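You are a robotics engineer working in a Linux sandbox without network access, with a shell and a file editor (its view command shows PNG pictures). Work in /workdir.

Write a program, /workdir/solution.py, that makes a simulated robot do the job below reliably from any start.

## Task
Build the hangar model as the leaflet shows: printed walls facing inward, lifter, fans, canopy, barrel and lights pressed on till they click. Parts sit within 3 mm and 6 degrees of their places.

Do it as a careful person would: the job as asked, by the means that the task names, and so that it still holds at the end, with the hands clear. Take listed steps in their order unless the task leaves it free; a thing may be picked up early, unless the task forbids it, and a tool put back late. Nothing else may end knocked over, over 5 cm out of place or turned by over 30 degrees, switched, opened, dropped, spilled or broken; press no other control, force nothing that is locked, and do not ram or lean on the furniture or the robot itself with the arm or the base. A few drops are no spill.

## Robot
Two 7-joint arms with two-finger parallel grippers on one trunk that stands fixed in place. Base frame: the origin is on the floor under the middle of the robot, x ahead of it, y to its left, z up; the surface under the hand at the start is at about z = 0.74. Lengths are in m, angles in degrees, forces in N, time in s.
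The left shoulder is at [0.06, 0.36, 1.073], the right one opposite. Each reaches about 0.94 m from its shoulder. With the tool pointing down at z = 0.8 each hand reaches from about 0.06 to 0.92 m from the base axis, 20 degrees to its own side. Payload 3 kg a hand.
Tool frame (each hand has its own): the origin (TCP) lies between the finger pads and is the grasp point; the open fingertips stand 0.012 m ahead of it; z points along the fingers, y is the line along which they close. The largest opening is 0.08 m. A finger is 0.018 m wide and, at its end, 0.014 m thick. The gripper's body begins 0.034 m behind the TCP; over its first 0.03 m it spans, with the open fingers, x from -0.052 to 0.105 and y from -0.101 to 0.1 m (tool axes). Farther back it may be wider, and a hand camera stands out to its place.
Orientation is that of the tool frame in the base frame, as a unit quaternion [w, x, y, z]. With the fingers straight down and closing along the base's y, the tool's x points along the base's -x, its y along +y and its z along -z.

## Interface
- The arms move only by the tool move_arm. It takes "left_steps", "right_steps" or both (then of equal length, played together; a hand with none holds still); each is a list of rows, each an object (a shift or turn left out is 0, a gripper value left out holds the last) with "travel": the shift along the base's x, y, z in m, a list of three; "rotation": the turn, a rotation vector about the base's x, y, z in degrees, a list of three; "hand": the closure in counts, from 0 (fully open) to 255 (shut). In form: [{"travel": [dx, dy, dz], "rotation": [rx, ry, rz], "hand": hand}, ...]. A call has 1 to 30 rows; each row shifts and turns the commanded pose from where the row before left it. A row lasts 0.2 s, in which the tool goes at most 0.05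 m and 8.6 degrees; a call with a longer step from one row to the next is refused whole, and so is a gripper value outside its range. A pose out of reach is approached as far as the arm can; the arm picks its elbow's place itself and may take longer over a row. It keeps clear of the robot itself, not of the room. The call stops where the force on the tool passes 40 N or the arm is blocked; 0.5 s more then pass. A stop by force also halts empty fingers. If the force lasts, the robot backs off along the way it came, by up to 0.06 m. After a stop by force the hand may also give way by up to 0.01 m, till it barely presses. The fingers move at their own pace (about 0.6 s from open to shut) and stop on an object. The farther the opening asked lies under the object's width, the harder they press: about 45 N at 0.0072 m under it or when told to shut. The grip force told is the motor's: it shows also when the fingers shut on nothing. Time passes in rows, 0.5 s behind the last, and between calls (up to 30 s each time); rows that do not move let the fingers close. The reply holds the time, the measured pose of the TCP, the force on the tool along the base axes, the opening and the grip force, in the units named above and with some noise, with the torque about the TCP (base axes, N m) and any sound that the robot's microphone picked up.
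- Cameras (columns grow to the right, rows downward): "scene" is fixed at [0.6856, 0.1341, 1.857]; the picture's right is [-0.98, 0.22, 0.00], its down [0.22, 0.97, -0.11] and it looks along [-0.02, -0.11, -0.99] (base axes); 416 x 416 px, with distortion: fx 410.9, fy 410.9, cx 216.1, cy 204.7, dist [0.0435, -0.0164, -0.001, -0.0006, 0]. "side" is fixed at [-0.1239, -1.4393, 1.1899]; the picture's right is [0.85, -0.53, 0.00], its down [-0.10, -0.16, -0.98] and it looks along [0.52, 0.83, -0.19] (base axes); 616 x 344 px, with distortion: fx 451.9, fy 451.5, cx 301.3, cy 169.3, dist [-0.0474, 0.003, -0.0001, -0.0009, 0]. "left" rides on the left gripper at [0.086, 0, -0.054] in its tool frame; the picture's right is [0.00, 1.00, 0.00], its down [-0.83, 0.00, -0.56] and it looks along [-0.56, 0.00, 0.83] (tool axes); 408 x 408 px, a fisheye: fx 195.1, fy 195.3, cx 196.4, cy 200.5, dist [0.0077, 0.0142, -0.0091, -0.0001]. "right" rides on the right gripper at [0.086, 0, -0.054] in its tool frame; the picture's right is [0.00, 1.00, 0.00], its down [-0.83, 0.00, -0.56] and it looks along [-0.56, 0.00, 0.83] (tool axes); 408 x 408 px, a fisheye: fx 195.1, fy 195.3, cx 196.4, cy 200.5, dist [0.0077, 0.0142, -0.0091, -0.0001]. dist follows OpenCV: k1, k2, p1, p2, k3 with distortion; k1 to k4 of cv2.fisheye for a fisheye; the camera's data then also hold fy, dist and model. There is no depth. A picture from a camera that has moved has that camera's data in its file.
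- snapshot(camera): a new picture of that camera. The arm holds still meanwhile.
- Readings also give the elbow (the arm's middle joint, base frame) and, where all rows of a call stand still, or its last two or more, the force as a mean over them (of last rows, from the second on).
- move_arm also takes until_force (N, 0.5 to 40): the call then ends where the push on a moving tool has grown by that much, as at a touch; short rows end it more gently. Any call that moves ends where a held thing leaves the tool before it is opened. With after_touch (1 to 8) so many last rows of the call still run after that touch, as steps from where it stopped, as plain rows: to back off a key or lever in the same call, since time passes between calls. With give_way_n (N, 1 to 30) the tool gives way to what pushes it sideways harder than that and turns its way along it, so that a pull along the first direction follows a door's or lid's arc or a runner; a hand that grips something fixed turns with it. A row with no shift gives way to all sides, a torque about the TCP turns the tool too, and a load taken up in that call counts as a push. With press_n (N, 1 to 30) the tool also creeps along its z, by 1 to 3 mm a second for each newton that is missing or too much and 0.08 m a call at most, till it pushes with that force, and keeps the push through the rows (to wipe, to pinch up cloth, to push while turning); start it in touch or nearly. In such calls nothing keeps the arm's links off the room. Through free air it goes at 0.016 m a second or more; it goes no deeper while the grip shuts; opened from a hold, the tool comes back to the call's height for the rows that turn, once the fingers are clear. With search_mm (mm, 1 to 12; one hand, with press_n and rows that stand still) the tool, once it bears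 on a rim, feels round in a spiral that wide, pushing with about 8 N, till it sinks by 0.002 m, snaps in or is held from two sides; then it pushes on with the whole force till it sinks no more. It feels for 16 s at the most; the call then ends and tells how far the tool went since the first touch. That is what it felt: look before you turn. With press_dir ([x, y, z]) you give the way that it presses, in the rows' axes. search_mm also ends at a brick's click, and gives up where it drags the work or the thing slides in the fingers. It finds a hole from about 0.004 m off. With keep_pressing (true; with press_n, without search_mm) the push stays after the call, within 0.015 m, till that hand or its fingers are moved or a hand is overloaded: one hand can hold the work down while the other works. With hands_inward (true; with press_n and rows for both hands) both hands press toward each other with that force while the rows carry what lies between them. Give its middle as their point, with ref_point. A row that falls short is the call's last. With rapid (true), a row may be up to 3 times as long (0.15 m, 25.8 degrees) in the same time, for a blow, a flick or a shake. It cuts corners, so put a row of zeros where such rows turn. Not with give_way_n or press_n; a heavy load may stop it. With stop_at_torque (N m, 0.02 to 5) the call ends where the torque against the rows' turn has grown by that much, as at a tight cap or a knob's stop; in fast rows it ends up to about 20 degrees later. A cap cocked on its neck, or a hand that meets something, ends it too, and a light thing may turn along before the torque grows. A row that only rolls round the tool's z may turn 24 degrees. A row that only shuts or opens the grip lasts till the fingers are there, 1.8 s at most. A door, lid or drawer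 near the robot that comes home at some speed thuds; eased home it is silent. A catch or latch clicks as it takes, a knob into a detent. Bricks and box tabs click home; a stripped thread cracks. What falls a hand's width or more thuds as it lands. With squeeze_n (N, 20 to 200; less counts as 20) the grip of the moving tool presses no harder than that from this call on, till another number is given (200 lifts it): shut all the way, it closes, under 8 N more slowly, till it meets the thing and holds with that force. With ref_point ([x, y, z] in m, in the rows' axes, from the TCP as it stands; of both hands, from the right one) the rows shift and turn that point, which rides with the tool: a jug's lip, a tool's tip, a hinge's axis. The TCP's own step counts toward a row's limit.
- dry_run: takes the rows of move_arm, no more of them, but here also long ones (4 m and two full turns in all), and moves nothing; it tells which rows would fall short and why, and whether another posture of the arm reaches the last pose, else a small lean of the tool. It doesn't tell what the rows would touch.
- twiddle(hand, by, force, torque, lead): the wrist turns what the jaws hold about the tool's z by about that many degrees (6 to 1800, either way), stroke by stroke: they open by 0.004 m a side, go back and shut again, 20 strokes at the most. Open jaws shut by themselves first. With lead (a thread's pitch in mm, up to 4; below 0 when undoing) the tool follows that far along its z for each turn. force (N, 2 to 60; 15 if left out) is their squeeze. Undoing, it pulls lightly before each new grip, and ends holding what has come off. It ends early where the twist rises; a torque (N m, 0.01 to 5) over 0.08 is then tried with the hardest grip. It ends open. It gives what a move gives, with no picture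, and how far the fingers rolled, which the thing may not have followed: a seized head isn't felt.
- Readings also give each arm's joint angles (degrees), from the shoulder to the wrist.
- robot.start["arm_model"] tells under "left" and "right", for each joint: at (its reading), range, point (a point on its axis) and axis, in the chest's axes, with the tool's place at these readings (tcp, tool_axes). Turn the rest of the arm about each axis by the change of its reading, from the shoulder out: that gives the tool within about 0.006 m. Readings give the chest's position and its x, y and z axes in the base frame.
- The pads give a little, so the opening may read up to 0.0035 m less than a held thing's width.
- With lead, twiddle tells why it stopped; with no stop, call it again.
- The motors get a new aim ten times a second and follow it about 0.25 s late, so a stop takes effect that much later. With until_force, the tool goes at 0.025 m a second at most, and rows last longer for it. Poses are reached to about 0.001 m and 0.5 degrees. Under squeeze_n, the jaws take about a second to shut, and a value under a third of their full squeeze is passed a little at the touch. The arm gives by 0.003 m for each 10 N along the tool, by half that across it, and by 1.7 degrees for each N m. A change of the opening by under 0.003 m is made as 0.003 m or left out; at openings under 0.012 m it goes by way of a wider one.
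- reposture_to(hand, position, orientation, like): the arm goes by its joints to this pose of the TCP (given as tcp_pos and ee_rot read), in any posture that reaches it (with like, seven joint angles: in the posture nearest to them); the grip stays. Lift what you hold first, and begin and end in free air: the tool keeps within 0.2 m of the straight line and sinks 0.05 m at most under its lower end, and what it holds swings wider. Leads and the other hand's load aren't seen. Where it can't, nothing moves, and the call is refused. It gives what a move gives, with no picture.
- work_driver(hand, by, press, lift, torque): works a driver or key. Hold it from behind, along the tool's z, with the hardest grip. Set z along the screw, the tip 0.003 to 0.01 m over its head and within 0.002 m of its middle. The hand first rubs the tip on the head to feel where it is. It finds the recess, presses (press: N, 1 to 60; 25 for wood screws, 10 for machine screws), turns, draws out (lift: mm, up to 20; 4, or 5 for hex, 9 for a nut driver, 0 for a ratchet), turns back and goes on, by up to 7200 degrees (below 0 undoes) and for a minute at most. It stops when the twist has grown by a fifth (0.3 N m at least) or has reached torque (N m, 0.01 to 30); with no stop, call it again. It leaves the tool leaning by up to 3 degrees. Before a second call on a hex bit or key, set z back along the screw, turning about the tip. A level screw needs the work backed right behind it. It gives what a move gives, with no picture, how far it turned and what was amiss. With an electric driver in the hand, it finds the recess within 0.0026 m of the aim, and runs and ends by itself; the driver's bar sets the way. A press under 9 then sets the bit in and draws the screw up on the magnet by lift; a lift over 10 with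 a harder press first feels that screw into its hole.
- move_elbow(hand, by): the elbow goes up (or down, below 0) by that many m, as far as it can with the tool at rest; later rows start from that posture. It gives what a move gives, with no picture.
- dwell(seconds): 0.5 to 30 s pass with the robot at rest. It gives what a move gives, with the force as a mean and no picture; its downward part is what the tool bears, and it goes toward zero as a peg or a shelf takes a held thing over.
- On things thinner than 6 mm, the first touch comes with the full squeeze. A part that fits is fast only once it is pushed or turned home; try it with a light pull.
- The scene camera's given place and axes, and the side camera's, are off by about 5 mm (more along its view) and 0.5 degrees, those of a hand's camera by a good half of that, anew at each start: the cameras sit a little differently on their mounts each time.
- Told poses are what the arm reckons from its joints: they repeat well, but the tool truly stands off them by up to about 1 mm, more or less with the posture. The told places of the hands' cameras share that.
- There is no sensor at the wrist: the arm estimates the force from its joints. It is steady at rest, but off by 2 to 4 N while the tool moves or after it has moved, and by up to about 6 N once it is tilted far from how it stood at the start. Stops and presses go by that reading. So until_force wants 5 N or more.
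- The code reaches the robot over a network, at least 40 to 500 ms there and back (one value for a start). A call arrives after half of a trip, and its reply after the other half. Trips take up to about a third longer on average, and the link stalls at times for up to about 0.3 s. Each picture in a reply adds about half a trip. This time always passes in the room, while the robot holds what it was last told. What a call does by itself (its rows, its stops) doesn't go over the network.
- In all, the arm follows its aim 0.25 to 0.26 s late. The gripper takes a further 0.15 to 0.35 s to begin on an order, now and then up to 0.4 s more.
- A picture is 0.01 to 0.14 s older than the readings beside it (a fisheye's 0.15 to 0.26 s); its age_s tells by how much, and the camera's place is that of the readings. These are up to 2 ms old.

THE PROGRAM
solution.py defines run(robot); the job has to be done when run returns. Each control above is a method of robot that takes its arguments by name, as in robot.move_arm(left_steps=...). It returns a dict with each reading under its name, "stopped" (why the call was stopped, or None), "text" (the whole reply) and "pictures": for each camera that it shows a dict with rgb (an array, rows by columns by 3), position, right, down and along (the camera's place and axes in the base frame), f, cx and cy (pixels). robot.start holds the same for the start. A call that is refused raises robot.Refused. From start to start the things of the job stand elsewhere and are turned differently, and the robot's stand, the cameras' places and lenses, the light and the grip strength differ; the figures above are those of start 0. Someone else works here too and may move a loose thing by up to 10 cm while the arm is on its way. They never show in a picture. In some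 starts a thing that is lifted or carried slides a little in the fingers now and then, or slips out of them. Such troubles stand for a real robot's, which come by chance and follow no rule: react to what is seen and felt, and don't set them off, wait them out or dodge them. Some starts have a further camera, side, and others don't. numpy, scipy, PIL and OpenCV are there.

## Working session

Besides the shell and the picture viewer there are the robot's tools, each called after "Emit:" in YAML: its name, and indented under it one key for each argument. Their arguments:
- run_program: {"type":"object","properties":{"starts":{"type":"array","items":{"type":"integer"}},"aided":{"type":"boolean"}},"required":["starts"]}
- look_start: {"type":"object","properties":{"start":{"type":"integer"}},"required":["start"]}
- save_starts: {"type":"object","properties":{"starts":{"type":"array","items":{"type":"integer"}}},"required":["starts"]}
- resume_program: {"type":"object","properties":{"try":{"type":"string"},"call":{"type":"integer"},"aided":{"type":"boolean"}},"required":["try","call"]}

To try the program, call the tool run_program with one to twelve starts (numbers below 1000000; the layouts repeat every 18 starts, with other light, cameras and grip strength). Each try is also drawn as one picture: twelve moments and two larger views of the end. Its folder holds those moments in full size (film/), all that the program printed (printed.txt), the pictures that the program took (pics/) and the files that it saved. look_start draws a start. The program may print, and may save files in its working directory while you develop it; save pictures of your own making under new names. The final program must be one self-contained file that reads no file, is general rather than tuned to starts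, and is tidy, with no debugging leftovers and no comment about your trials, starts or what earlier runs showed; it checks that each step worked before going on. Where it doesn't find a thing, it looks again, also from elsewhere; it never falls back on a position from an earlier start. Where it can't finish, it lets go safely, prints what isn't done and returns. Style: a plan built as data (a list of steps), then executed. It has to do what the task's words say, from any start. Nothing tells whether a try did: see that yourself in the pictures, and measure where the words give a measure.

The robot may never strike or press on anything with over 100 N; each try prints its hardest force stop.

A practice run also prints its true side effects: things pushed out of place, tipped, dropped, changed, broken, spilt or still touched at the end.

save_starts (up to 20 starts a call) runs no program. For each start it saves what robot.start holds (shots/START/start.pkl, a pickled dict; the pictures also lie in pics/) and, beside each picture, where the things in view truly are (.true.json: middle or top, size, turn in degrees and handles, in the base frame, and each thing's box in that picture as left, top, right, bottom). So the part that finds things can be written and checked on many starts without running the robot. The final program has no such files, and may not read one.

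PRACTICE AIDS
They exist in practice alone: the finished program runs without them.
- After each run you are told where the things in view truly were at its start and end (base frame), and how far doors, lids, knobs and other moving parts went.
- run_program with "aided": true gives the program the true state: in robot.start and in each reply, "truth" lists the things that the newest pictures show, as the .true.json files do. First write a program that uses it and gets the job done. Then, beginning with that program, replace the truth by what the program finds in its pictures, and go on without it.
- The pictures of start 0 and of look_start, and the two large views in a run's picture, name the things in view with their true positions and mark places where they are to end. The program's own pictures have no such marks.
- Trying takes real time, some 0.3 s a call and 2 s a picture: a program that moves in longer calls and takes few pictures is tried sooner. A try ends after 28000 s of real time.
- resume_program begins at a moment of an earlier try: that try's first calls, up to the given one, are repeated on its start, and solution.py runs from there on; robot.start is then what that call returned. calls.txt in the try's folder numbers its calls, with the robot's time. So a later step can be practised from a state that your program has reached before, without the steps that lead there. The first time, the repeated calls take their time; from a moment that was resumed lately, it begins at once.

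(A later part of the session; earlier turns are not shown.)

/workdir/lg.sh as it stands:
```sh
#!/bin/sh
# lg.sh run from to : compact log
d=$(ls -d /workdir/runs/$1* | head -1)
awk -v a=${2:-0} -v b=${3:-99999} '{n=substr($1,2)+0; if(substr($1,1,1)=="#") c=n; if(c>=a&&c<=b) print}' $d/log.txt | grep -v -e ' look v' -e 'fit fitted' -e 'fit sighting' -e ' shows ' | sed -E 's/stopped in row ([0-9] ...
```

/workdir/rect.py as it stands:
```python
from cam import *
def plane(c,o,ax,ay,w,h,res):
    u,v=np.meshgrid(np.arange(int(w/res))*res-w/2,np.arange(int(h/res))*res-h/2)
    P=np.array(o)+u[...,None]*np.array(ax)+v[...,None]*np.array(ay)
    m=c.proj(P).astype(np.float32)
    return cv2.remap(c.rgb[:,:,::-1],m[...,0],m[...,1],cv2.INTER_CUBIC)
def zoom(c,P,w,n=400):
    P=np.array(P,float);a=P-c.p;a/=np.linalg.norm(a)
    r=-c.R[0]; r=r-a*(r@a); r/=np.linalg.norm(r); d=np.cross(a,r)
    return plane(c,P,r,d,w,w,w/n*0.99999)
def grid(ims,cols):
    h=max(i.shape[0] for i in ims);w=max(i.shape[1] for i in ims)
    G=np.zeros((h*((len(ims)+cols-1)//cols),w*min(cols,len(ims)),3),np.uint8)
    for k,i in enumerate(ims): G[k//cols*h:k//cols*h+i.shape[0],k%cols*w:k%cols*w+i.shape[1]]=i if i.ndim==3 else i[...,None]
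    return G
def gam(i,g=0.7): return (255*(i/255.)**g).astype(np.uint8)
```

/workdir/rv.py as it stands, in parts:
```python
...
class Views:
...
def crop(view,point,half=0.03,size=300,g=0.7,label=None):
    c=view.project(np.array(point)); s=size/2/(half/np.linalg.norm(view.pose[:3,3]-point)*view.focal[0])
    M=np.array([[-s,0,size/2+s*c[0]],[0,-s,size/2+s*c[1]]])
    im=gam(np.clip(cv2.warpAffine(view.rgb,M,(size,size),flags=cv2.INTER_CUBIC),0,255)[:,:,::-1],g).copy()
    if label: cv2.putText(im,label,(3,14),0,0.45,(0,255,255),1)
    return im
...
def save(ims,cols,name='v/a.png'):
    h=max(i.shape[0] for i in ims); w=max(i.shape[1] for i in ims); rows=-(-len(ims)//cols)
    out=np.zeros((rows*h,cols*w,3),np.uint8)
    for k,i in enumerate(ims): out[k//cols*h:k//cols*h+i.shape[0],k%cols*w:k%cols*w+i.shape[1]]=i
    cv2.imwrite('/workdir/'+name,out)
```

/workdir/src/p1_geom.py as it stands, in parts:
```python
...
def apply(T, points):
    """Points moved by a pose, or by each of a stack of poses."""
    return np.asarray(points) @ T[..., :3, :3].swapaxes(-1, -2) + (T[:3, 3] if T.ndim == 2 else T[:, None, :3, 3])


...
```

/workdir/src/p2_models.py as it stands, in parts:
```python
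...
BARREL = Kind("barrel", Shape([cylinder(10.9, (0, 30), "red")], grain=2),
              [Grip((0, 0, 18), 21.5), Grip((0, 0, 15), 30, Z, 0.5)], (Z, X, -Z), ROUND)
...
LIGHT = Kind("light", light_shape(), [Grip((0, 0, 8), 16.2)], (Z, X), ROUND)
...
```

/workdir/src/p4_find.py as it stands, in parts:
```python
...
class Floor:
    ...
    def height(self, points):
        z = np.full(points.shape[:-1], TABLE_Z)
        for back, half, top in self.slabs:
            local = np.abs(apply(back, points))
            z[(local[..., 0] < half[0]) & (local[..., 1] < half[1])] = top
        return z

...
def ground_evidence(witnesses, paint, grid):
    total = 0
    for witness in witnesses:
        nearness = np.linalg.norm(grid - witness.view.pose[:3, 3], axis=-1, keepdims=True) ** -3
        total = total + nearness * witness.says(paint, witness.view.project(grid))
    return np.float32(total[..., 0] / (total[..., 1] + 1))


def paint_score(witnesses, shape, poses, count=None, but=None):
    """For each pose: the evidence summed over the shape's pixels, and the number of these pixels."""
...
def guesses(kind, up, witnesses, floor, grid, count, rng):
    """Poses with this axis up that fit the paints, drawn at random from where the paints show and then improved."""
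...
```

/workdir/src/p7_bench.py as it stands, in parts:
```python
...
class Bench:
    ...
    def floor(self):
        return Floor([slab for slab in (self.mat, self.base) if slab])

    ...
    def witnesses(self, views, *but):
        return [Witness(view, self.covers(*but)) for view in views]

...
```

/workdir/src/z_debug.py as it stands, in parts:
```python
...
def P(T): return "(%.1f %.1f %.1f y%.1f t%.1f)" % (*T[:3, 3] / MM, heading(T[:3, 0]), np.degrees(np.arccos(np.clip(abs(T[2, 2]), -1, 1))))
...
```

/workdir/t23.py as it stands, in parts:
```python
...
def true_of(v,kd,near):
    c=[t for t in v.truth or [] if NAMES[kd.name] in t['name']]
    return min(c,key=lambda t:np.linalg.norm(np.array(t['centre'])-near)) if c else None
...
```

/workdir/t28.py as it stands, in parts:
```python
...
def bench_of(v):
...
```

Emit:
run_program:
  starts: [32,33,38,39,40,44,46,49]
  aided: true

```text
start 32: the program ran to its end; ended at 2463 s after 1027 calls; force stops 1, the hardest at 40 N; side effects: none; picture: runs/020_start32/film.png
truly, at the start (base frame, m): grooved pillar middle [0.715, 0.283, 0.785], turned -36.0 degrees; grooved pillar middle [0.613, 0.309, 0.785], turned 141.0 degrees; grooved pillar middle [0.454, 0.245, 0.751], turned 32.0 degrees; grooved pillar middle [0.534, 0.228, 0.785], turned -44.0 degrees; door wall panel middle [0.646, 0.185, 0.79], turned -90.0 degrees; pipe wall panel middle [0.698, 0.185, 0.79], turned -90.0 degrees; window wall panel middle [0.75, 0.185, 0.79], turned -90.0 degrees; corner rail middle [0.736, -0.365, 0.755], turned -90.0 degrees; warning light middle [0.601, -0.234, 0.76], turned 32.0 degrees; warning light middle [0.493, -0.161, 0.748], turned 93.0 degrees; lifter hull middle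 [0.505, -0.03, 0.762], turned 31.0 degrees; cockpit canopy middle [0.572, -0.428, 0.757], turned -135.0 degrees; fuel barrel middle [0.521, -0.213, 0.761], turned -22.0 degrees; lift fan middle [0.834, -0.344, 0.75], turned 112.0 degrees; lift fan middle [0.647, -0.351, 0.756], turned 65.0 degrees; hangar base middle [0.663, -0.09, 0.802], turned -90.0 degrees
truly, at the end (base frame, m): grooved pillar middle [0.722, 0.005, 0.801], turned 1.0 degrees; grooved pillar middle [0.627, 0.005, 0.801], turned 179.0 degrees; grooved pillar middle [0.723, -0.184, 0.801], turned 5.0 degrees; grooved pillar middle [0.723, -0.089, 0.801], turned 0.0 degrees; door wall panel middle [0.722, -0.136, 0.8], turned -90.0 degrees; pipe wall panel middle [0.674, 0.005, 0.8], turned 0.0 degrees; window wall panel middle [0.722, -0.042, 0.8], turned -90.0 degrees; corner rail middle [0.676, -0.09, 0.841], turned -90.0 degrees; warning light middle [0.723, -0.185, 0.857], turned -44.0 degrees; warning light middle [0.493, -0.161, 0.748], turned 93.0 degrees; lifter hull middle [0.639, -0.117, 0.779], turned -90.0 degrees; cockpit canopy middle [0.639, -0.122, 0.793], turned -90.0 degrees; fuel barrel middle [0.683, -0.04, 0.781], turned 12.0 degrees; lift fan middle [0.598, -0.1, 0.777], turned -124.0 degrees; lift fan middle [0.68, -0.099, 0.778], turned -123.0 degrees
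Not done: the light isn't fitted; no light is to be seen
calls 1027 views 316 clock 2463.3 real 3396 cpu 246

start 33: the program ran to its end; ended at 617 s after 257 calls; force stops 0; side effects: none; picture: runs/020_start33/film.png
truly, at the start (base frame, m): grooved pillar middle [0.577, 0.261, 0.785], turned 159.0 degrees; grooved pillar middle [0.807, 0.189, 0.785], turned 102.0 degrees; grooved pillar middle [0.472, -0.067, 0.751], turned 13.0 degrees; grooved pillar middle [0.577, 0.126, 0.785], turned 77.0 degrees; door wall panel middle [0.646, 0.235, 0.79], turned -90.0 degrees; pipe wall panel middle [0.698, 0.235, 0.79], turned -90.0 degrees; window wall panel middle [0.75, 0.235, 0.79], turned -90.0 degrees; corner rail middle [0.736, -0.315, 0.755], turned -90.0 degrees; warning light middle [0.551, -0.383, 0.76], turned 152.0 degrees; warning light middle [0.561, -0.189, 0.76], turned -162.0 degrees; lifter hull middle [0.581, -0.267, 0.763], turned 73.0 degrees; cockpit canopy middle [0.824, -0.383, 0.753], turned -17.0 degrees; fuel barrel middle [0.735, -0.456, 0.755], turned -120.0 degrees; lift fan middle [0.639, -0.385, 0.756], turned -96.0 degrees; lift fan middle [0.599, -0.415, 0.756], turned -123.0 degrees; slotted wall holder middle [0.698, 0.235, 0.76], turned -90.0 degrees
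truly, at the end (base frame, m): grooved pillar middle [0.577, 0.261, 0.785], turned 159.0 degrees; grooved pillar middle [0.807, 0.189, 0.785], turned 102.0 degrees; grooved pillar middle [0.472, -0.067, 0.751], turned 13.0 degrees; grooved pillar middle [0.577, 0.126, 0.785], turned 77.0 degrees; door wall panel middle [0.646, 0.235, 0.79], turned -90.0 degrees; pipe wall panel middle [0.698, 0.235, 0.79], turned -90.0 degrees; window wall panel middle [0.75, 0.235, 0.79], turned -90.0 degrees; corner rail middle [0.736, -0.315, 0.755], turned -90.0 degrees; warning light middle [0.551, -0.383, 0.76], turned 152.0 degrees; warning light middle [0.561, -0.189, 0.76], turned -162.0 degrees; lifter hull middle [0.581, -0.267, 0.763], turned 73.0 degrees; cockpit canopy middle [0.824, -0.383, 0.753], turned -17.0 degrees; fuel barrel middle [0.735, -0.456, 0.755], turned -120.0 degrees; lift fan middle [0.639, -0.385, 0.756], turned -96.0 degrees; lift fan middle [0.599, -0.415, 0.756], turned -123.0 degrees; slotted wall holder middle [0.698, 0.235, 0.76], turned -90.0 degrees
#99 trouble: the barrel isn't where it was
#115 trouble: the barrel isn't where it was
#131 trouble: the barrel isn't where it was
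#147 trouble: the barrel isn't where it was
#166 trouble: the barrel isn't where it was
#183 trouble: the barrel isn't where it was
#199 trouble: the barrel isn't where it was
#218 trouble: the barrel isn't where it was
#235 trouble: the barrel isn't where it was
#254 trouble: the barrel isn't where it was
Not done: the barrel isn't fitted; the lifter isn't fitted; the fan isn't fitted; the fan isn't fitted; the canopy isn't fitted; the pillar isn't fitted; the pillar isn't fitted; the pillar isn't fitted; the pillar isn't fitted; the window wall isn't fitted; the pipe wall isn't fitted; the door wall isn't fitted; the rail isn't fitted; the light isn't fitted; the light isn't fitted; the barrel isn't where it was
calls 257 views 89 clock 617.0 real 1106 cpu 140

start 38: the program did not end by itself; ended at 100 s after 53 calls; force stops 0; side effects: none; picture: runs/020_start38/film.png
truly, at the start (base frame, m): grooved pillar middle [0.527, 0.341, 0.785], turned -109.0 degrees; grooved pillar middle [0.869, 0.227, 0.751], turned 104.0 degrees; grooved pillar middle [0.601, 0.276, 0.785], turned 35.0 degrees; grooved pillar middle [0.529, -0.014, 0.785], turned -136.0 degrees; door wall panel middle [0.646, 0.235, 0.79], turned -90.0 degrees; pipe wall panel middle [0.698, 0.235, 0.79], turned -90.0 degrees; window wall panel middle [0.75, 0.235, 0.79], turned -90.0 degrees; corner rail middle [0.736, -0.315, 0.755], turned -90.0 degrees; warning light middle [0.585, -0.281, 0.76], turned 62.0 degrees; warning light middle [0.515, -0.285, 0.76], turned -93.0 degrees; lifter hull middle [0.559, -0.22, 0.763], turned 89.0 degrees; cockpit canopy middle [0.552, -0.41, 0.757], turned 20.0 degrees; fuel barrel middle [0.562, -0.453, 0.756], turned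 -132.0 degrees; lift fan middle [0.644, -0.201, 0.756], turned -34.0 degrees; lift fan middle [0.641, -0.432, 0.756], turned 101.0 degrees; slotted wall holder middle [0.698, 0.235, 0.76], turned -90.0 degrees
truly, at the end (base frame, m): grooved pillar middle [0.527, 0.341, 0.785], turned -109.0 degrees; grooved pillar middle [0.869, 0.227, 0.751], turned 104.0 degrees; grooved pillar middle [0.601, 0.276, 0.785], turned 35.0 degrees; grooved pillar middle [0.529, -0.014, 0.785], turned -136.0 degrees; door wall panel middle [0.646, 0.235, 0.79], turned -90.0 degrees; pipe wall panel middle [0.698, 0.235, 0.79], turned -90.0 degrees; window wall panel middle [0.75, 0.235, 0.79], turned -90.0 degrees; corner rail middle [0.736, -0.315, 0.755], turned -90.0 degrees; warning light middle [0.585, -0.281, 0.76], turned 62.0 degrees; warning light middle [0.515, -0.285, 0.76], turned -93.0 degrees; lifter hull middle [0.559, -0.22, 0.763], turned 89.0 degrees; cockpit canopy middle [0.552, -0.41, 0.757], turned 20.0 degrees; fuel barrel middle [0.562, -0.453, 0.756], turned -132.0 degrees; lift fan middle [0.644, -0.201, 0.756], turned -34.0 degrees; lift fan middle [0.641, -0.432, 0.756], turned 101.0 degrees; slotted wall holder middle [0.698, 0.235, 0.76], turned -90.0 degrees

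start 39: the program ran to its end; ended at 1776 s after 759 calls; force stops 1, the hardest at 40 N; side effects: none; picture: runs/020_start39/film.png
truly, at the start (base frame, m): grooved pillar middle [0.56, 0.408, 0.751], turned 155.0 degrees; grooved pillar middle [0.681, 0.424, 0.751], turned -94.0 degrees; grooved pillar middle [0.644, 0.176, 0.785], turned 149.0 degrees; grooved pillar middle [0.695, 0.309, 0.785], turned 69.0 degrees; door wall panel middle [0.696, 0.235, 0.79], turned -90.0 degrees; pipe wall panel middle [0.748, 0.235, 0.79], turned -90.0 degrees; window wall panel middle [0.8, 0.235, 0.79], turned -90.0 degrees; corner rail middle [0.786, -0.315, 0.755], turned -90.0 degrees; warning light middle [0.698, -0.331, 0.76], turned 4.0 degrees; warning light middle [0.633, -0.401, 0.76], turned -21.0 degrees; lifter hull middle [0.55, -0.25, 0.76], turned -143.0 degrees; cockpit canopy middle [0.708, -0.46, 0.75], turned 153.0 degrees; fuel barrel middle [0.643, -0.46, 0.755], turned -112.0 degrees; lift fan middle [0.664, -0.215, 0.756], turned -105.0 degrees; lift fan middle [0.685, -0.377, 0.756], turned 94.0 degrees; hangar base middle [0.713, -0.04, 0.802], turned -90.0 degrees
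truly, at the end (base frame, m): grooved pillar middle [0.735, -0.042, 0.801], turned 0.0 degrees; grooved pillar middle [0.734, -0.137, 0.801], turned 180.0 degrees; grooved pillar middle [0.641, 0.054, 0.801], turned 179.0 degrees; grooved pillar middle [0.736, 0.053, 0.801], turned 1.0 degrees; door wall panel middle [0.735, -0.09, 0.8], turned -90.0 degrees; pipe wall panel middle [0.688, 0.053, 0.8], turned -1.0 degrees; window wall panel middle [0.735, 0.006, 0.8], turned -90.0 degrees; corner rail middle [0.688, -0.041, 0.841], turned -90.0 degrees; warning light middle [0.641, 0.054, 0.857], turned 37.0 degrees; warning light middle [0.735, -0.136, 0.856], turned 6.0 degrees; lifter hull middle [0.651, -0.068, 0.779], turned -90.0 degrees; cockpit canopy middle [0.651, -0.073, 0.793], turned -90.0 degrees; fuel barrel middle [0.696, 0.009, 0.781], turned 75.0 degrees; lift fan middle [0.61, -0.051, 0.777], turned -105.0 degrees; lift fan middle [0.692, -0.051, 0.777], turned -87.0 degrees
The hangar is built.
calls 759 views 199 clock 1775.7 real 2935 cpu 224

start 40: the program ran to its end; ended at 1492 s after 652 calls; force stops 0; side effects: none; picture: runs/020_start40/film.png
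truly, at the start (base frame, m): grooved pillar middle [0.737, 0.311, 0.785], turned -24.0 degrees; grooved pillar middle [0.527, 0.303, 0.785], turned 144.0 degrees; grooved pillar middle [0.532, 0.081, 0.785], turned 76.0 degrees; grooved pillar middle [0.465, 0.214, 0.751], turned 116.0 degrees; door wall panel middle [0.646, 0.235, 0.79], turned -90.0 degrees; pipe wall panel middle [0.698, 0.235, 0.79], turned -90.0 degrees; window wall panel middle [0.75, 0.235, 0.79], turned -90.0 degrees; corner rail middle [0.736, -0.315, 0.755], turned -90.0 degrees; warning light middle [0.643, -0.492, 0.748], turned -178.0 degrees; warning light middle [0.583, -0.374, 0.76], turned -91.0 degrees; lifter hull middle [0.535, -0.252, 0.763], turned -132.0 degrees; cockpit canopy middle [0.627, -0.277, 0.757], turned -163.0 degrees; fuel barrel middle [0.703, -0.39, 0.765], turned -90.0 degrees; lift fan middle [0.569, -0.456, 0.75], turned -13.0 degrees; lift fan middle [0.633, -0.211, 0.756], turned 84.0 degrees; slotted wall holder middle [0.698, 0.235, 0.76], turned -90.0 degrees
truly, at the end (base frame, m): grooved pillar middle [0.723, 0.056, 0.801], turned 0.0 degrees; grooved pillar middle [0.723, -0.039, 0.801], turned -179.0 degrees; grooved pillar middle [0.628, 0.056, 0.801], turned 89.0 degrees; grooved pillar middle [0.722, -0.134, 0.801], turned -90.0 degrees; door wall panel middle [0.722, -0.086, 0.8], turned -90.0 degrees; pipe wall panel middle [0.675, 0.056, 0.8], turned 0.0 degrees; window wall panel middle [0.722, 0.008, 0.8], turned -90.0 degrees; corner rail middle [0.676, -0.038, 0.841], turned -90.0 degrees; warning light middle [0.628, 0.056, 0.856], turned -40.0 degrees; warning light middle [0.723, -0.134, 0.856], turned -89.0 degrees; lifter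 hull middle [0.639, -0.066, 0.779], turned -90.0 degrees; cockpit canopy middle [0.639, -0.071, 0.793], turned -90.0 degrees; fuel barrel middle [0.683, 0.011, 0.781], turned 10.0 degrees; lift fan middle [0.598, -0.049, 0.778], turned -102.0 degrees; lift fan middle [0.68, -0.049, 0.777], turned -114.0 degrees; slotted wall holder middle [0.698, 0.235, 0.76], turned -90.0 degrees
The hangar is built.
calls 652 views 178 clock 1491.6 real 2561 cpu 169

start 44: the program ran to its end; ended at 1593 s after 661 calls; force stops 0; side effects: none; picture: runs/020_start44/film.png
truly, at the start (base frame, m): grooved pillar middle [0.825, 0.3, 0.775], turned -3.0 degrees; grooved pillar middle [0.518, 0.287, 0.785], turned 163.0 degrees; grooved pillar middle [0.742, 0.363, 0.785], turned -8.0 degrees; grooved pillar middle [0.461, 0.341, 0.751], turned 160.0 degrees; door wall panel middle [0.646, 0.285, 0.79], turned -90.0 degrees; pipe wall panel middle [0.698, 0.285, 0.79], turned -90.0 degrees; window wall panel middle [0.75, 0.285, 0.79], turned -90.0 degrees; corner rail middle [0.735, -0.265, 0.755], turned -90.0 degrees; warning light middle [0.561, -0.341, 0.76], turned 21.0 degrees; warning light middle [0.629, -0.387, 0.76], turned -135.0 degrees; lifter hull middle [0.519, -0.221, 0.763], turned 98.0 degrees; cockpit canopy middle [0.506, -0.026, 0.754], turned 131.0 degrees; fuel barrel middle [0.645, -0.237, 0.761], turned 35.0 degrees; lift fan middle [0.824, -0.341, 0.746], turned 97.0 degrees; lift fan middle [0.592, -0.14, 0.756], turned -7.0 degrees; hangar base middle [0.663, 0.01, 0.802], turned -90.0 degrees
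truly, at the end (base frame, m): grooved pillar middle [0.723, 0.01, 0.801], turned -1.0 degrees; grooved pillar middle [0.628, 0.105, 0.801], turned 179.0 degrees; grooved pillar middle [0.723, 0.105, 0.801], turned -90.0 degrees; grooved pillar middle [0.723, -0.085, 0.801], turned 0.0 degrees; door wall panel middle [0.723, -0.037, 0.8], turned -90.0 degrees; pipe wall panel middle [0.675, 0.104, 0.8], turned 0.0 degrees; window wall panel middle [0.723, 0.057, 0.8], turned -90.0 degrees; corner rail middle [0.676, 0.01, 0.841], turned -90.0 degrees; warning light middle [0.628, 0.105, 0.856], turned 61.0 degrees; warning light middle [0.723, -0.085, 0.856], turned -108.0 degrees; lifter hull middle [0.639, -0.017, 0.779], turned -90.0 degrees; cockpit canopy middle [0.639, -0.022, 0.793], turned -90.0 degrees; fuel barrel middle [0.683, 0.06, 0.781], turned -79.0 degrees; lift fan middle [0.598, 0.0, 0.777], turned 130.0 degrees; lift fan middle [0.68, 0.0, 0.778], turned 116.0 degrees; slotted wall holder middle [0.698, 0.285, 0.76], turned -90.0 degrees
The hangar is built.
calls 661 views 177 clock 1592.6 real 2722 cpu 184

start 46: the program ran to its end; ended at 2632 s after 1065 calls; force stops 0; side effects: none; picture: runs/020_start46/film.png
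truly, at the start (base frame, m): grooved pillar middle [0.588, 0.287, 0.785], turned -63.0 degrees; grooved pillar middle [0.544, -0.007, 0.785], turned -31.0 degrees; grooved pillar middle [0.53, 0.191, 0.785], turned -84.0 degrees; grooved pillar middle [0.54, -0.056, 0.785], turned -85.0 degrees; door wall panel middle [0.646, 0.185, 0.79], turned -90.0 degrees; pipe wall panel middle [0.698, 0.185, 0.79], turned -90.0 degrees; window wall panel middle [0.75, 0.185, 0.79], turned -90.0 degrees; corner rail middle [0.736, -0.365, 0.755], turned -90.0 degrees; warning light middle [0.735, -0.501, 0.748], turned -7.0 degrees; warning light middle [0.611, -0.395, 0.76], turned 171.0 degrees; lifter hull middle [0.573, -0.292, 0.763], turned -100.0 degrees; cockpit canopy middle [0.625, -0.507, 0.753], turned -90.0 degrees; fuel barrel middle [0.862, -0.44, 0.751], turned -54.0 degrees; lift fan middle [0.548, -0.196, 0.756], turned 44.0 degrees; lift fan middle [0.618, -0.45, 0.756], turned -90.0 degrees; slotted wall holder middle [0.698, 0.185, 0.76], turned -90.0 degrees
truly, at the end (base frame, m): grooved pillar middle [0.723, 0.005, 0.801], turned -91.0 degrees; grooved pillar middle [0.628, 0.005, 0.801], turned -91.0 degrees; grooved pillar middle [0.723, -0.185, 0.801], turned -180.0 degrees; grooved pillar middle [0.723, -0.09, 0.801], turned -90.0 degrees; door wall panel middle [0.723, -0.138, 0.8], turned -90.0 degrees; pipe wall panel middle [0.676, 0.006, 0.8], turned 0.0 degrees; window wall panel middle [0.723, -0.043, 0.8], turned -90.0 degrees; corner rail middle [0.675, -0.09, 0.841], turned -90.0 degrees; warning light middle [0.735, -0.501, 0.748], turned -7.0 degrees; warning light middle [0.723, -0.185, 0.856], turned -175.0 degrees; lifter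 hull middle [0.639, -0.117, 0.779], turned -90.0 degrees; cockpit canopy middle [0.639, -0.122, 0.793], turned -90.0 degrees; fuel barrel middle [0.683, -0.04, 0.781], turned 13.0 degrees; lift fan middle [0.598, -0.1, 0.778], turned 29.0 degrees; lift fan middle [0.68, -0.1, 0.777], turned 103.0 degrees
#290 trouble: the right arm has no clear way
#605 trouble: the door wall isn't where it was
Not done: the light isn't fitted; no light is to be seen
calls 1065 views 328 clock 2632.3 real 3482 cpu 256

start 49: the program ran to its end; ended at 1631 s after 721 calls; force stops 0; side effects: none; picture: runs/020_start49/film.png
truly, at the start (base frame, m): grooved pillar middle [0.561, 0.15, 0.751], turned -100.0 degrees; grooved pillar middle [0.739, 0.171, 0.785], turned -99.0 degrees; grooved pillar middle [0.907, 0.359, 0.785], turned 150.0 degrees; grooved pillar middle [0.675, 0.285, 0.785], turned 30.0 degrees; door wall panel middle [0.746, 0.285, 0.79], turned -90.0 degrees; pipe wall panel middle [0.798, 0.285, 0.79], turned -90.0 degrees; window wall panel middle [0.85, 0.285, 0.79], turned -90.0 degrees; corner rail middle [0.836, -0.265, 0.755], turned -90.0 degrees; warning light middle [0.751, -0.137, 0.76], turned -44.0 degrees; warning light middle [0.684, -0.375, 0.76], turned 107.0 degrees; lifter hull middle [0.618, -0.203, 0.763], turned 3.0 degrees; cockpit canopy middle [0.736, -0.364, 0.757], turned 1.0 degrees; fuel barrel middle [0.803, -0.34, 0.765], turned -90.0 degrees; lift fan middle [0.636, -0.03, 0.756], turned -14.0 degrees; lift fan middle [0.72, -0.314, 0.756], turned 22.0 degrees; slotted wall holder middle [0.798, 0.285, 0.76], turned -90.0 degrees
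truly, at the end (base frame, m): grooved pillar middle [0.783, -0.087, 0.801], turned -90.0 degrees; grooved pillar middle [0.784, 0.103, 0.801], turned -90.0 degrees; grooved pillar middle [0.784, 0.008, 0.801], turned 179.0 degrees; grooved pillar middle [0.689, 0.103, 0.801], turned 0.0 degrees; door wall panel middle [0.783, -0.039, 0.8], turned -90.0 degrees; pipe wall panel middle [0.737, 0.103, 0.8], turned 0.0 degrees; window wall panel middle [0.784, 0.055, 0.8], turned -90.0 degrees; corner rail middle [0.737, 0.008, 0.841], turned -90.0 degrees; warning light middle [0.689, 0.103, 0.856], turned -104.0 degrees; warning light middle [0.784, -0.087, 0.856], turned 134.0 degrees; lifter hull middle [0.7, -0.019, 0.779], turned -90.0 degrees; cockpit canopy middle [0.7, -0.023, 0.793], turned -90.0 degrees; fuel barrel middle [0.744, 0.058, 0.781], turned -88.0 degrees; lift fan middle [0.741, -0.002, 0.777], turned 145.0 degrees; lift fan middle [0.659, -0.001, 0.777], turned 33.0 degrees
#269 trouble: the right arm: stopped in row 13 (right hand): the held thing left the tool; the commanded pose is now the measured one
The hangar is built.
calls 721 views 190 clock 1630.6 real 2842 cpu 189
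```

```bash
cd /workdir; ls runs/020_start38; cat runs/020_start38/printed.txt | tail; tail -3 runs/020_start38/calls.txt | cut -c1-200; free -m; ./lg.sh 020_start33 50 100
```

```text
calls.txt
film
film.png
pics
printed.txt
solution.py
51 95.3 s snapshot
52 98.9 s move_arm
53 100.0 s reposture_to
               total        used        free      shared  buff/cache   available
Mem:            3984         335        3477          13         403        3648
Swap:              0           0           0
#50 . r 11 [-149.7 32.24 0. ] -> [ 498.9 -411.6 931.5] F [1.3, -0.5, 0.2] op79.9 
#52 . r 12 [ 19.23 50.59 199.83] -> [ 518.3 -361.1 1131.8] F [0.3, 0.4, -0.1] op79.9 
#53 . r repo 0 0.0 hand=right position=[0.5200440000000001, -0.35997599999999996, 1.1328] orientation=[0, 0, 1, 0] like=[5.750034761043771, -17.569076845306718, -5.212660
#53 find_missing [v1 v3 v5 v6 v7 v8]
#53 fit find_mat mat (663.1 -39.9 750.0 y-90.0 t0.0) [4.05 0.19 -0.02 | -0.00 0.00 0.03] 0.82
#53 = [rail(735.8 -315.0 750.1 y-90.0 t0.0) pillar(577.0 125.4 750.0 y167.2 t0.0) pillar(577.5 261.0 750.1 y158.3 t0.0) pillar(806.8 189.2 750.0 y-167.0 t0.0) lifter(581.
#53 search
#54 . l 4 [0. 0. 0.] hand=0 -> [ 519.5 360.1 1132.8] F [-0.7, -0.1, 1.0] op79.9 
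#55 . l 20 [-144.59 -415.21 -193.84] -> [375.5 -55.7 939.3] F [-2.5, 1.5, 1.4] op79.9 
#57 . l 14 [ 25.87 275.42 0. ] -> [400.8 219.2 939.9] F [0.9, -0.1, -1.2] op79.9 
#59 . l 14 [174.36 213.9 0. ] -> [575.6 433.1 939.5] F [-1.0, 1.7, -1.5] op79.9 
#61 . l 11 [170.48 -3.19 0. ] -> [746. 429.8 939.5] F [-2.3, 0.4, -1.7] op79.9 
#63 . l 13 [ 130.37 -181.15 23.37] -> [876.1 248.8 962.5] F [-0.3, 1.1, -0.2] op79.9 
#65 . l 11 [-161.23 -35.68 -23.37] -> [715.2 213.3 938.8] F [-0.1, -0.2, 0.1] op79.9 
#67 . l 12 [ -27.4 -191.62 0. ] -> [687.5 21.8 939.3] F [-0.9, 1.6, 0.5] op79.9 
#69 . r 4 [0. 0. 0.] hand=0 -> [ 520.1 -360.1 1132.8] F [-0.3, 0.6, -0.8] op79.9 
#70 . l 19 [-167.86 337.54 193.84] -> [ 519.4 359.8 1133.3] F [0.1, -1.5, -0.8] op79.9 
#71 . l repo 0 0.0 hand=left position=[0.519756, 0.360024, 1.1328] orientation=[0, 0, 1, 0] like=[1.3751384861388414, -17.49523639340073, -1.2162284813805047, 128.2748993
#72 . r 20 [-134.83 333.06 -199.83] -> [385.4 -27.2 932.7] F [-0.5, -0.1, -0.8] op79.9 
#74 . r 15 [ 25.76 -293.62 0. ] -> [ 411.4 -320.5 932.4] F [-1.5, 0.3, -0.6] op79.9 
#76 . r 14 [ 165.96 -207.29 0. ] -> [ 577.3 -527.3 932.7] F [-1.1, 0.9, -0.4] op79.9 
#78 . r 11 [172.06 7.2 0. ] -> [ 749.4 -520.4 932.4] F [-0.6, -0.2, -0.6] op79.9 
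#80 . r 13 [134.09 182.79 24.85] -> [ 883.4 -337.5 957.9] F [-1.3, 0.3, 0.1] op79.9 
#82 . r 11 [-161.89 34.93 -24.85] -> [ 721.5 -302.7 933. ] F [-0.4, 0.2, 0.3] op79.9 
#84 . r 12 [-25.73 195.09 0. ] -> [ 695.7 -107.8 932.6] F [-0.8, 0.3, -0.6] op79.9 
#85 find_missing [v23 v24 v25 v26 v27 v28]
#85 = [light(551.1 -383.2 749.9 y156.1 t0.0)] 3.8s
#85 PARTS 
 mat(663.1 -39.9 750.0 y-90.0 t0.0) 
 base(663.3 -39.8 765.7 y-90.0 t0.1) 
 leaflet(840.9 -35.9 740.0 y-90.0 t0.0) 
 holder(698.0 235.1 750.1 y90.0 t0.0) 
 window wall(750.0 235.0 756.1 y-90.0 t0.0) 
 pipe wall(698.0 235.1 756.1 y-90.0 t0.0) 
 door wall(646.0 235.1 756.1 y-90.0 t0.0) 
 rail(735.8 -315.0 750.1 y-90.0 t0.0) 
 lifter(581.5 -266.7 750.0 y73.3 t0.0) 
 pillar(577.0 125.4 750.0 y167.2 t0.0) 
 pillar(806.8 189.2 750.0 y-167.0 t0.0) 
 pillar(577.5 261.0 750.1 y158.3 t0.0) 
 pillar(506.5 -59.6 750.9 y-154.9 t90.0) 
 barrel(730.1 -443.4 750.8 y-72.0 t90.0) 
 light(561.4 -188.9 750.0 y-167.4 t0.0) 
 canopy(818.8 -379.5 746.0 y74.0 t36.0) 
 fan(639.2 -384.9 750.1 y122.3 t0.0) 
 fan(599.7 -415.2 750.0 y-26.7 t0.0) 
 light(551.1 -383.2 749.9 y156.1 t0.0)
#85 STEP 0 barrel(-50, 20, 0) clock 154
#85 free_hands
#86 . r 17 [-175.42 -252.17 199.83] -> [ 521. -359.8 1132.9] F [0.2, -0.5, -0.5] op79.9 
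#87 . r repo 0 0.0 hand=right position=[0.5200440000000001, -0.35997599999999996, 1.1328] orientation=[0, 0, 1, 0] like=[5.750034761043771, -17.569076845306718, -5.212660
#87 study barrel(730.1 -443.4 750.8 y-72.0 t90.0)
#88 . r 4 [0. 0. 0.] hand=0 -> [ 520.3 -359.9 1132.9] F [0.1, -0.3, 0.1] op79.9 
#89 . r 28 [ 274.78 -20.77 -327.45] -> [ 794.1 -379.8 804.4] F [-0.3, 0.2, 0.3] op79.9 
#91 . r 14 [ -39.11 -153.41 0. ] -> [ 755. -533.7 804.9] F [0.2, 0.5, -0.6] op79.9 
#93 . r 12 [67.04 63.23 0. ] -> [ 822.1 -470.3 805.1] F [-0.7, 0.8, -0.6] op79.9 
#94 follow barrel(730.1 -443.4 750.8 y-72.0 t90.0) [v37 v38 v39]
#94 = True 0.9s
#94 = True 0.1s
#94 plan barrel(739.5 -470.4 754.6 y118.3 t90.0) (683.3 10.2 765.8 y-90.0 t0.1) next_transfer
#96 = T7.9 right(733.3 -449.1 766.3 y106.3 t20.0) c1.3 op38 > right(736.9 -329.4 779.1 y90.0 t50.0) c2.1 op38 False 3.4s
#96 pick barrel(739.5 -470.4 754.6 y118.3 t90.0) right(733.3 -449.1 766.3 y106.3 t20.0) c1.3 op38
#97 . r 4 [0. 0. 0.] hand=135 -> [ 822.1 -470.3 805.2] F [-0.8, 0.9, -0.4] op37.4 
#98 . r 21 [-89.48 21.86 0.99] -> [ 732.6 -448.4 805.3] F [-1.4, 2.5, 1.0] op37.4 
#99 fit resting_pose barrel (739.9 -470.6 754.6 y106.7 t90.0) [0.00 0.30 -0.22 | 0.30 -0.00 -0.00] 0.20
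#99 TROUBLE the barrel isn't where it was
#99 free_hands
#100 . r 19 [-213.22 89.09 326.46] -> [ 519.1 -359.4 1131.4] F [-0.3, 0.1, -0.8] op37.4 
```

```bash
cd /workdir; dmesg 2>/dev/null | tail -5; cat /sys/fs/cgroup/memory.events 2>/dev/null; cat rv.py t30.py t42.py; cat t28.py
```

```text
# helper: load a run's views
exec(open('/workdir/dev.py').read())
import pickle,glob
KINDS = {k.name: k for k in [MAT, BASE, LEAFLET, HOLDER, *WALLS, *KIT]}
SHAPES = {**{k.name: k.shape for k in KINDS.values()}, "post": POST_SHAPE, "palm": PALM, "f1": FINGERS[1], "f2": FINGERS[-1]}
def load(path):
    class Un(pickle.Unpickler):
        def persistent_load(self, p): return {"kind": KINDS, "shape": SHAPES, "robot": {0: None}, "class": globals()}[p[0]][p[1]]
    return Un(open(path, "rb")).load()
def _vset(v, d):
    v.__dict__.update(d); v.likenesses = {}
    v.rgb = cv2.GaussianBlur(np.float32(cv2.imdecode(d["png"], 1)), (0, 0), 0.7)
View.__setstate__=_vset
def _vcopy(v): w = View.__new__(View); w.__dict__.update(v.__dict__); return w
View.__copy__ = _vcopy
def rundir(r): return sorted(glob.glob('/workdir/runs/'+r))[0]
class Views:
    def __init__(s,r): s.raw=load(rundir(r)+'/views.pkl')
    def __len__(s): return len(s.raw)
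    def __getitem__(s,k):
        v=View.__new__(View); _vset(v,s.raw[k]); return v
def P(T): return "(%.1f %.1f %.1f y%.1f t%.1f)" % (*T[:3, 3] / MM, heading(T[:3, 0]), np.degrees(np.arccos(np.clip((T[2, 2]), -1, 1))))
def TW(A, B): t = twist_between(A, B); return "[%.2f %.2f %.2f | %.2f %.2f %.2f]" % (*t[:3] / MM, *np.degrees(t[3:]))
def crop(view,point,half=0.03,size=300,g=0.7,label=None):
    c=view.project(np.array(point)); s=size/2/(half/np.linalg.norm(view.pose[:3,3]-point)*view.focal[0])
    M=np.array([[-s,0,size/2+s*c[0]],[0,-s,size/2+s*c[1]]])
    im=gam(np.clip(cv2.warpAffine(view.rgb,M,(size,size),flags=cv2.INTER_CUBIC),0,255)[:,:,::-1],g).copy()
    if label: cv2.putText(im,label,(3,14),0,0.45,(0,255,255),1)
    return im
def whole(view,size=408,g=0.7,label=None):
    im=cv2.resize(gam(np.clip(view.rgb,0,255)[::-1,::-1,::-1],g).copy(),(size,size))
    if label: cv2.putText(im,label,(3,14),0,0.45,(0,255,255),1)
    return im
def save(ims,cols,name='v/a.png'):
    h=max(i.shape[0] for i in ims); w=max(i.shape[1] for i in ims); rows=-(-len(ims)//cols)
    out=np.zeros((rows*h,cols*w,3),np.uint8)
    for k,i in enumerate(ims): out[k//cols*h:k//cols*h+i.shape[0],k%cols*w:k%cols*w+i.shape[1]]=i
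    cv2.imwrite('/workdir/'+name,out)
# survey regression on logged runs
exec(open('t28.py').read().split("if __name__=='__main__':\n for")[0])
_s=sightings
REC=[]
def sightings(kind,*a,**k):
    r=_s(kind,*a,**k); REC.extend((kind,x[0]) for x in r); return r
for pat in sys.argv[1:]:
  for d in sorted(glob.glob('runs/'+pat)):
    if not os.path.exists(d+'/views.pkl'): continue
    V=Views(os.path.basename(d)); st=sorted(glob.glob(d+'/state0_*.pkl'))
    if not st: continue
    B=load(st[0]); arms={a.hand:a for a in B.arms}; vs=[]
    for h in HANDS:
        ks=[k for k in range(len(V)) if V.raw[k]['hand']==h]
        cal=[k for k in ks if V.raw[k]['tag']=='calibrate']; sw=[k for k in ks if k>cal[-1]][:4]
        for k in cal[::2]+sw:
            v=V[k]; v.pose=v.tool@arms[h].mount; v.grey=arms[h].grey; vs.append(v)
    b=Bench(B.bench.base.pose); REC.clear(); t0=time.time(); b.find_missing(vs)
    out=[d[5:],'%.0fs'%(time.time()-t0),'miss',[k.name for k in b.missing()]]
    for kd,s in REC:
        c=apply(s.pose,kd.shape.centre); ts=[t for t in (true_of(v,kd,c) for v in vs) if t]
        e=min([np.linalg.norm(t['centre']-c)/MM for t in ts]+[999]); used=any(p.pose is s.pose for p in b.parts)
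        if (e<10)!=used or (e<10 and s.quality<1.1) or (e>10 and s.quality>0.8): out.append('\n    %s e%.0f p%.2f s%.2f %s %s'%(kd.name,e,s.paint,s.edges,P(s.pose),'USED' if used else ''))
    print(*out,flush=True)
# show what the search saw: run kind x y z hand
exec(open('t28.py').read().split("if __name__=='__main__':\n for")[0])
ims=[]
for a in sys.argv[1:]:
    r,kn,x,y,z,hand=a.split(','); V=Views(r); kd=KINDS[kn]; p=np.array([x,y,z],float)
    ks=[k for k in range(len(V)) if V.raw[k]['hand']==hand and V.raw[k]['pose'][2,3]>.97][-10:]
    vs=[V[k] for k in ks]; near=nearest(vs,p,5)
    for v in near: ims.append(crop(v,p,max(.035,1.5*kd.shape.radius),200,label='%d %s'%(v.n,(v.pose[:3,3]*100).round().astype(int))))
    ims+=[np.zeros((200,200,3),np.uint8)]*(5-len(near))
    b=bench_of(vs[-1]); print(a,ks)
    for f in sightings(kd,b.witnesses(vs),b.floor,b.table,2): print('  all',P(f[0].pose),'%.2f %.2f'%(f[0].paint,f[0].edges))
    for f in sightings(kd,b.witnesses(vs),b.floor,square_round(p,.03),1): print('  loc',P(f[0].pose),'%.2f %.2f'%(f[0].paint,f[0].edges))
save(ims,5)
# regression: locate on logged study triples vs truth
exec(open('t23.py').read().split("if __name__=='__main__':\n")[0])
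import re,time
def bench_of(v):
    b=Bench([T for k,T,_ in v.things if k is BASE][0])
    for k,T,bu in v.things:
        t=Thing(k,T.copy(),bu)
        if k is MAT: b.mat=t
        elif k is LEAFLET: b.leaflet=t
        elif k is HOLDER: b.holder=t
        elif k is not BASE: b.parts.append(t)
    return b
if __name__=='__main__':
 for pat in sys.argv[1:]:
  for d in sorted(glob.glob('runs/'+pat)):
    if not os.path.exists(d+'/views.pkl'): continue
    V=Views(os.path.basename(d)); out=[]; seen=set()
    for m in re.finditer(r'(?:locate|follow) (\w+)\((\S+) (\S+) (\S+) .*\[v(\d+) v(\d+) v(\d+)\]',open(d+'/log.txt').read()):
        kd=KINDS[m[1]]; p=np.float64(m.groups()[1:4])*MM; vs=[V[int(k)] for k in m.groups()[4:]]
        key=(m[1],*np.int32(p[:2]*40))
        if key in seen: continue
        seen.add(key)
        b=bench_of(vs[0]); part=min(b.loose(kd),key=lambda t:np.linalg.norm(t.pose[:3,3]-p)); t0=time.time()
        f=sightings(kd,b.witnesses(vs,part),b.floor,square_round(part.centre,.04))
        if not f: out.append(m[1][:3]+' none'); continue
        s=f[0][0]; t=true_of(vs[0],kd,part.centre)
        if not t: continue
        out.append('%s v%s e%.1f t%.0f/%d p%.2f s%.2f'%(m[1][:3],m[5],np.linalg.norm(apply(s.pose,kd.shape.centre)-t['centre'])/MM,np.degrees(np.arccos(np.clip(s.pose[2,2],-1,1))),t['tilt'],s.paint,s.edges)+(' h%.2f/%.2f'%(socket_evidence(vs,s.pose),socket_evidence(vs,swung(s.pose,np.pi*s.pose[:3,0],apply(s.pose,kd.shape.centre)))) if kd in (BARREL,FAN) else '')+(' %.0fs'%(time.time()-t0) if time.time()-t0>3 else ''))
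    print(d[5:],' | '.join(out),flush=True)
```

```bash
cd /workdir; python3 t42.py 020_start32,light,.493,-.161,.748,right 020_start46,light,.735,-.501,.748,right; cp v/a.png v/b.png; grep -n "def overlay" -A14 dev.py; cat > /tmp/x.py <<'EOF'
exec(open('t28.py').read().split("if __name__=='__main__':\n for")[0])
V=Views('020_start33'); p=np.array([.735,-.456,.755])
save([crop(V[k],p,.035,250,label=str(k)) for k in (37,38,39,40)],4)
print(true_of(V[37],BARREL,p))
EOF
python3 /tmp/x.py
```

```text
020_start32,light,.493,-.161,.748,right [299, 300, 301, 309, 310, 311, 312, 313, 314, 315]
  all (483.5 -163.7 740.0 y-83.0 t0.0) 0.61 0.35
  loc (503.0 -159.8 748.0 y-156.9 t90.0) 0.79 0.63
020_start46,light,.735,-.501,.748,right [311, 312, 313, 321, 322, 323, 324, 325, 326, 327]
  loc (740.5 -495.7 755.2 y-48.1 t121.5) 0.64 0.41
8:def overlay(view,shape,T,size=440,reach=1.5,pad=10,g=0.7,label=None):
9-    px=view.project(apply(T,shape.corners)); lo=np.maximum(px.min(0)-pad,0); hi=np.minimum(px.max(0)+pad,view.rgb.shape[1::-1])
10-    c=(lo+hi)/2; s=size/max((hi-lo).max(),10)
11-    M=np.array([[s,0,size/2-s*c[0]],[0,s,size/2-s*c[1]]])
12-    if view.fisheye: M=np.array([[-s,0,size/2+s*c[0]],[0,-s,size/2+s*c[1]]])
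13-    im=gam(np.clip(cv2.warpAffine(view.rgb,M,(size,size),flags=cv2.INTER_CUBIC),0,255)[:,:,::-1],g).copy()
14-    m=match_edges(view,shape,T,reach)
15-    if m:
16-        for p,o,w in zip(m.pixels,m.offsets,m.weights):
17-            q=M@np.r_[p,1]; cv2.circle(im,(int(q[0]*16),int(q[1]*16)),16,(255,255,0) if w>.2 and abs(o)<.7 else (255,0,255),-1,cv2.LINE_AA,4)
18-    if label: cv2.putText(im,label,(3,14),0,0.45,(0,255,255),1)
19-    return im
20-def ortho(view,T,xs,ys,z,res):
21-    u,v=np.meshgrid(np.arange(xs[0],xs[1],res),np.arange(ys[1],ys[0],-res))
22-    return np.clip(sample(view.rgb,view.project(apply(T,np.stack([u,v,np.full(u.shape,z)],-1)*MM)),cv2.INTER_CUBIC),0,255)
{'name': 'fuel barrel', 'centre': [0.735, -0.456, 0.755], 'size': [0.022, 0.022, 0.03], 'yaw': -120.0, 'tilt': 68, 'foot_top_z': [0.736, 0.774]}
```

View /workdir/v/b.png

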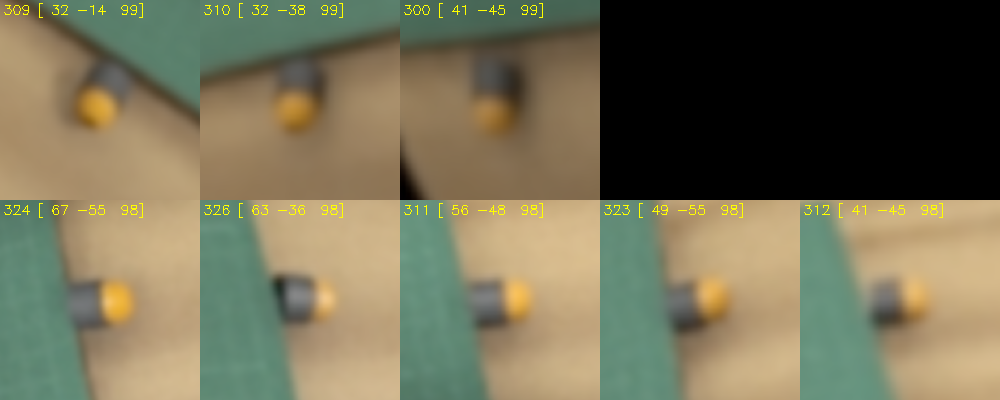

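View /workdir/v/a.png

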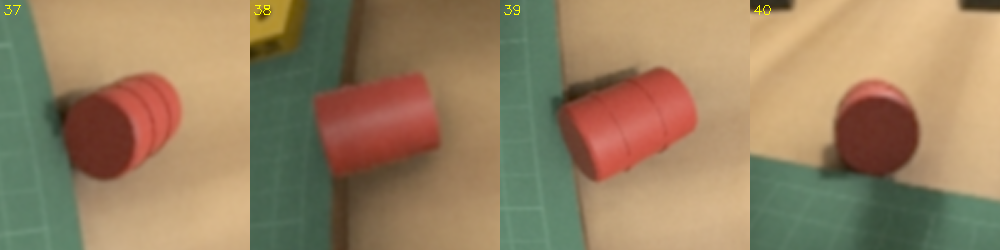

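```bash
cd /workdir; ./lg.sh 020_start32 0 9999 2000 | grep -A1 "find_missing" | grep -o "^#[0-9]*\|light([^)]*)" | tr '\n' ' '; echo; ./lg.sh 020_start46 0 9999 2000 | grep -A1 "find_missing" | grep -o "^#[0-9]*\|light([^)]*)" | tr '\n' ' '; cat > /tmp/x.py <<'EOF'
exec(open('t28.py').read().split("if __name__=='__main__':\n for")[0])
ims=[]
for r,p in (('020_start32',(.493,-.161,.748)),('020_start46',(.735,-.501,.748))):
    V=Views(r); vs=[V[k] for k in range(len(V)-14,len(V))]; b=bench_of(vs[-1]); W=b.witnesses(vs); kd=LIGHT
    g=b.table; cells=np.dstack([g[...,:2],b.floor.height(g)+.013])
    ims.append(cv2.resize(cv2.applyColorMap(np.uint8((ground_evidence(W,'amber',cells)+1)*127)[::-1,::-1],cv2.COLORMAP_VIRIDIS),None,fx=2,fy=2,interpolation=0))
    rng=np.random.default_rng(1)
    for up in kd.ups:
        ps=np.array(guesses(kd,up,W,b.floor,g,14,rng)); print(r,up,len(ps))
        if not len(ps): continue
        s,a=paint_score(W,kd.shape,ps); s2,a2=paint_score(W,kd.shape,ps,but='iron')
        for T,*x in list(zip(ps,s,a,s2,a2))[:14]:
            d=np.linalg.norm(apply(T,kd.shape.centre)-p)
            if d<.03 or x[2]>0: print('  ',P(T),np.round(x),round(d,3))
save(ims,2)
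EOF
python3 /tmp/x.py
```

```text
#53 #53 #85 #85 #699 #699 #737 #737 #771 #771 #809 #809 #843 #843 #881 #881 #915 #915 #953 #953 #987 #987 #1025 #1025 
#53 #53 #85 #85 #737 #737 #775 #775 #809 #809 #847 #847 #881 #881 #919 #919 #953 #953 #991 #991 #1025 #1025 #1063 #1063 020_start32 [0. 0. 1.] 14
   (487.8 -161.5 740.0 y-117.5 t0.0) [-20. 531.  53. 259.] 0.006
020_start32 [1. 0. 0.] 14
020_start46 [0. 0. 1.] 14
020_start46 [1. 0. 0.] 14
```

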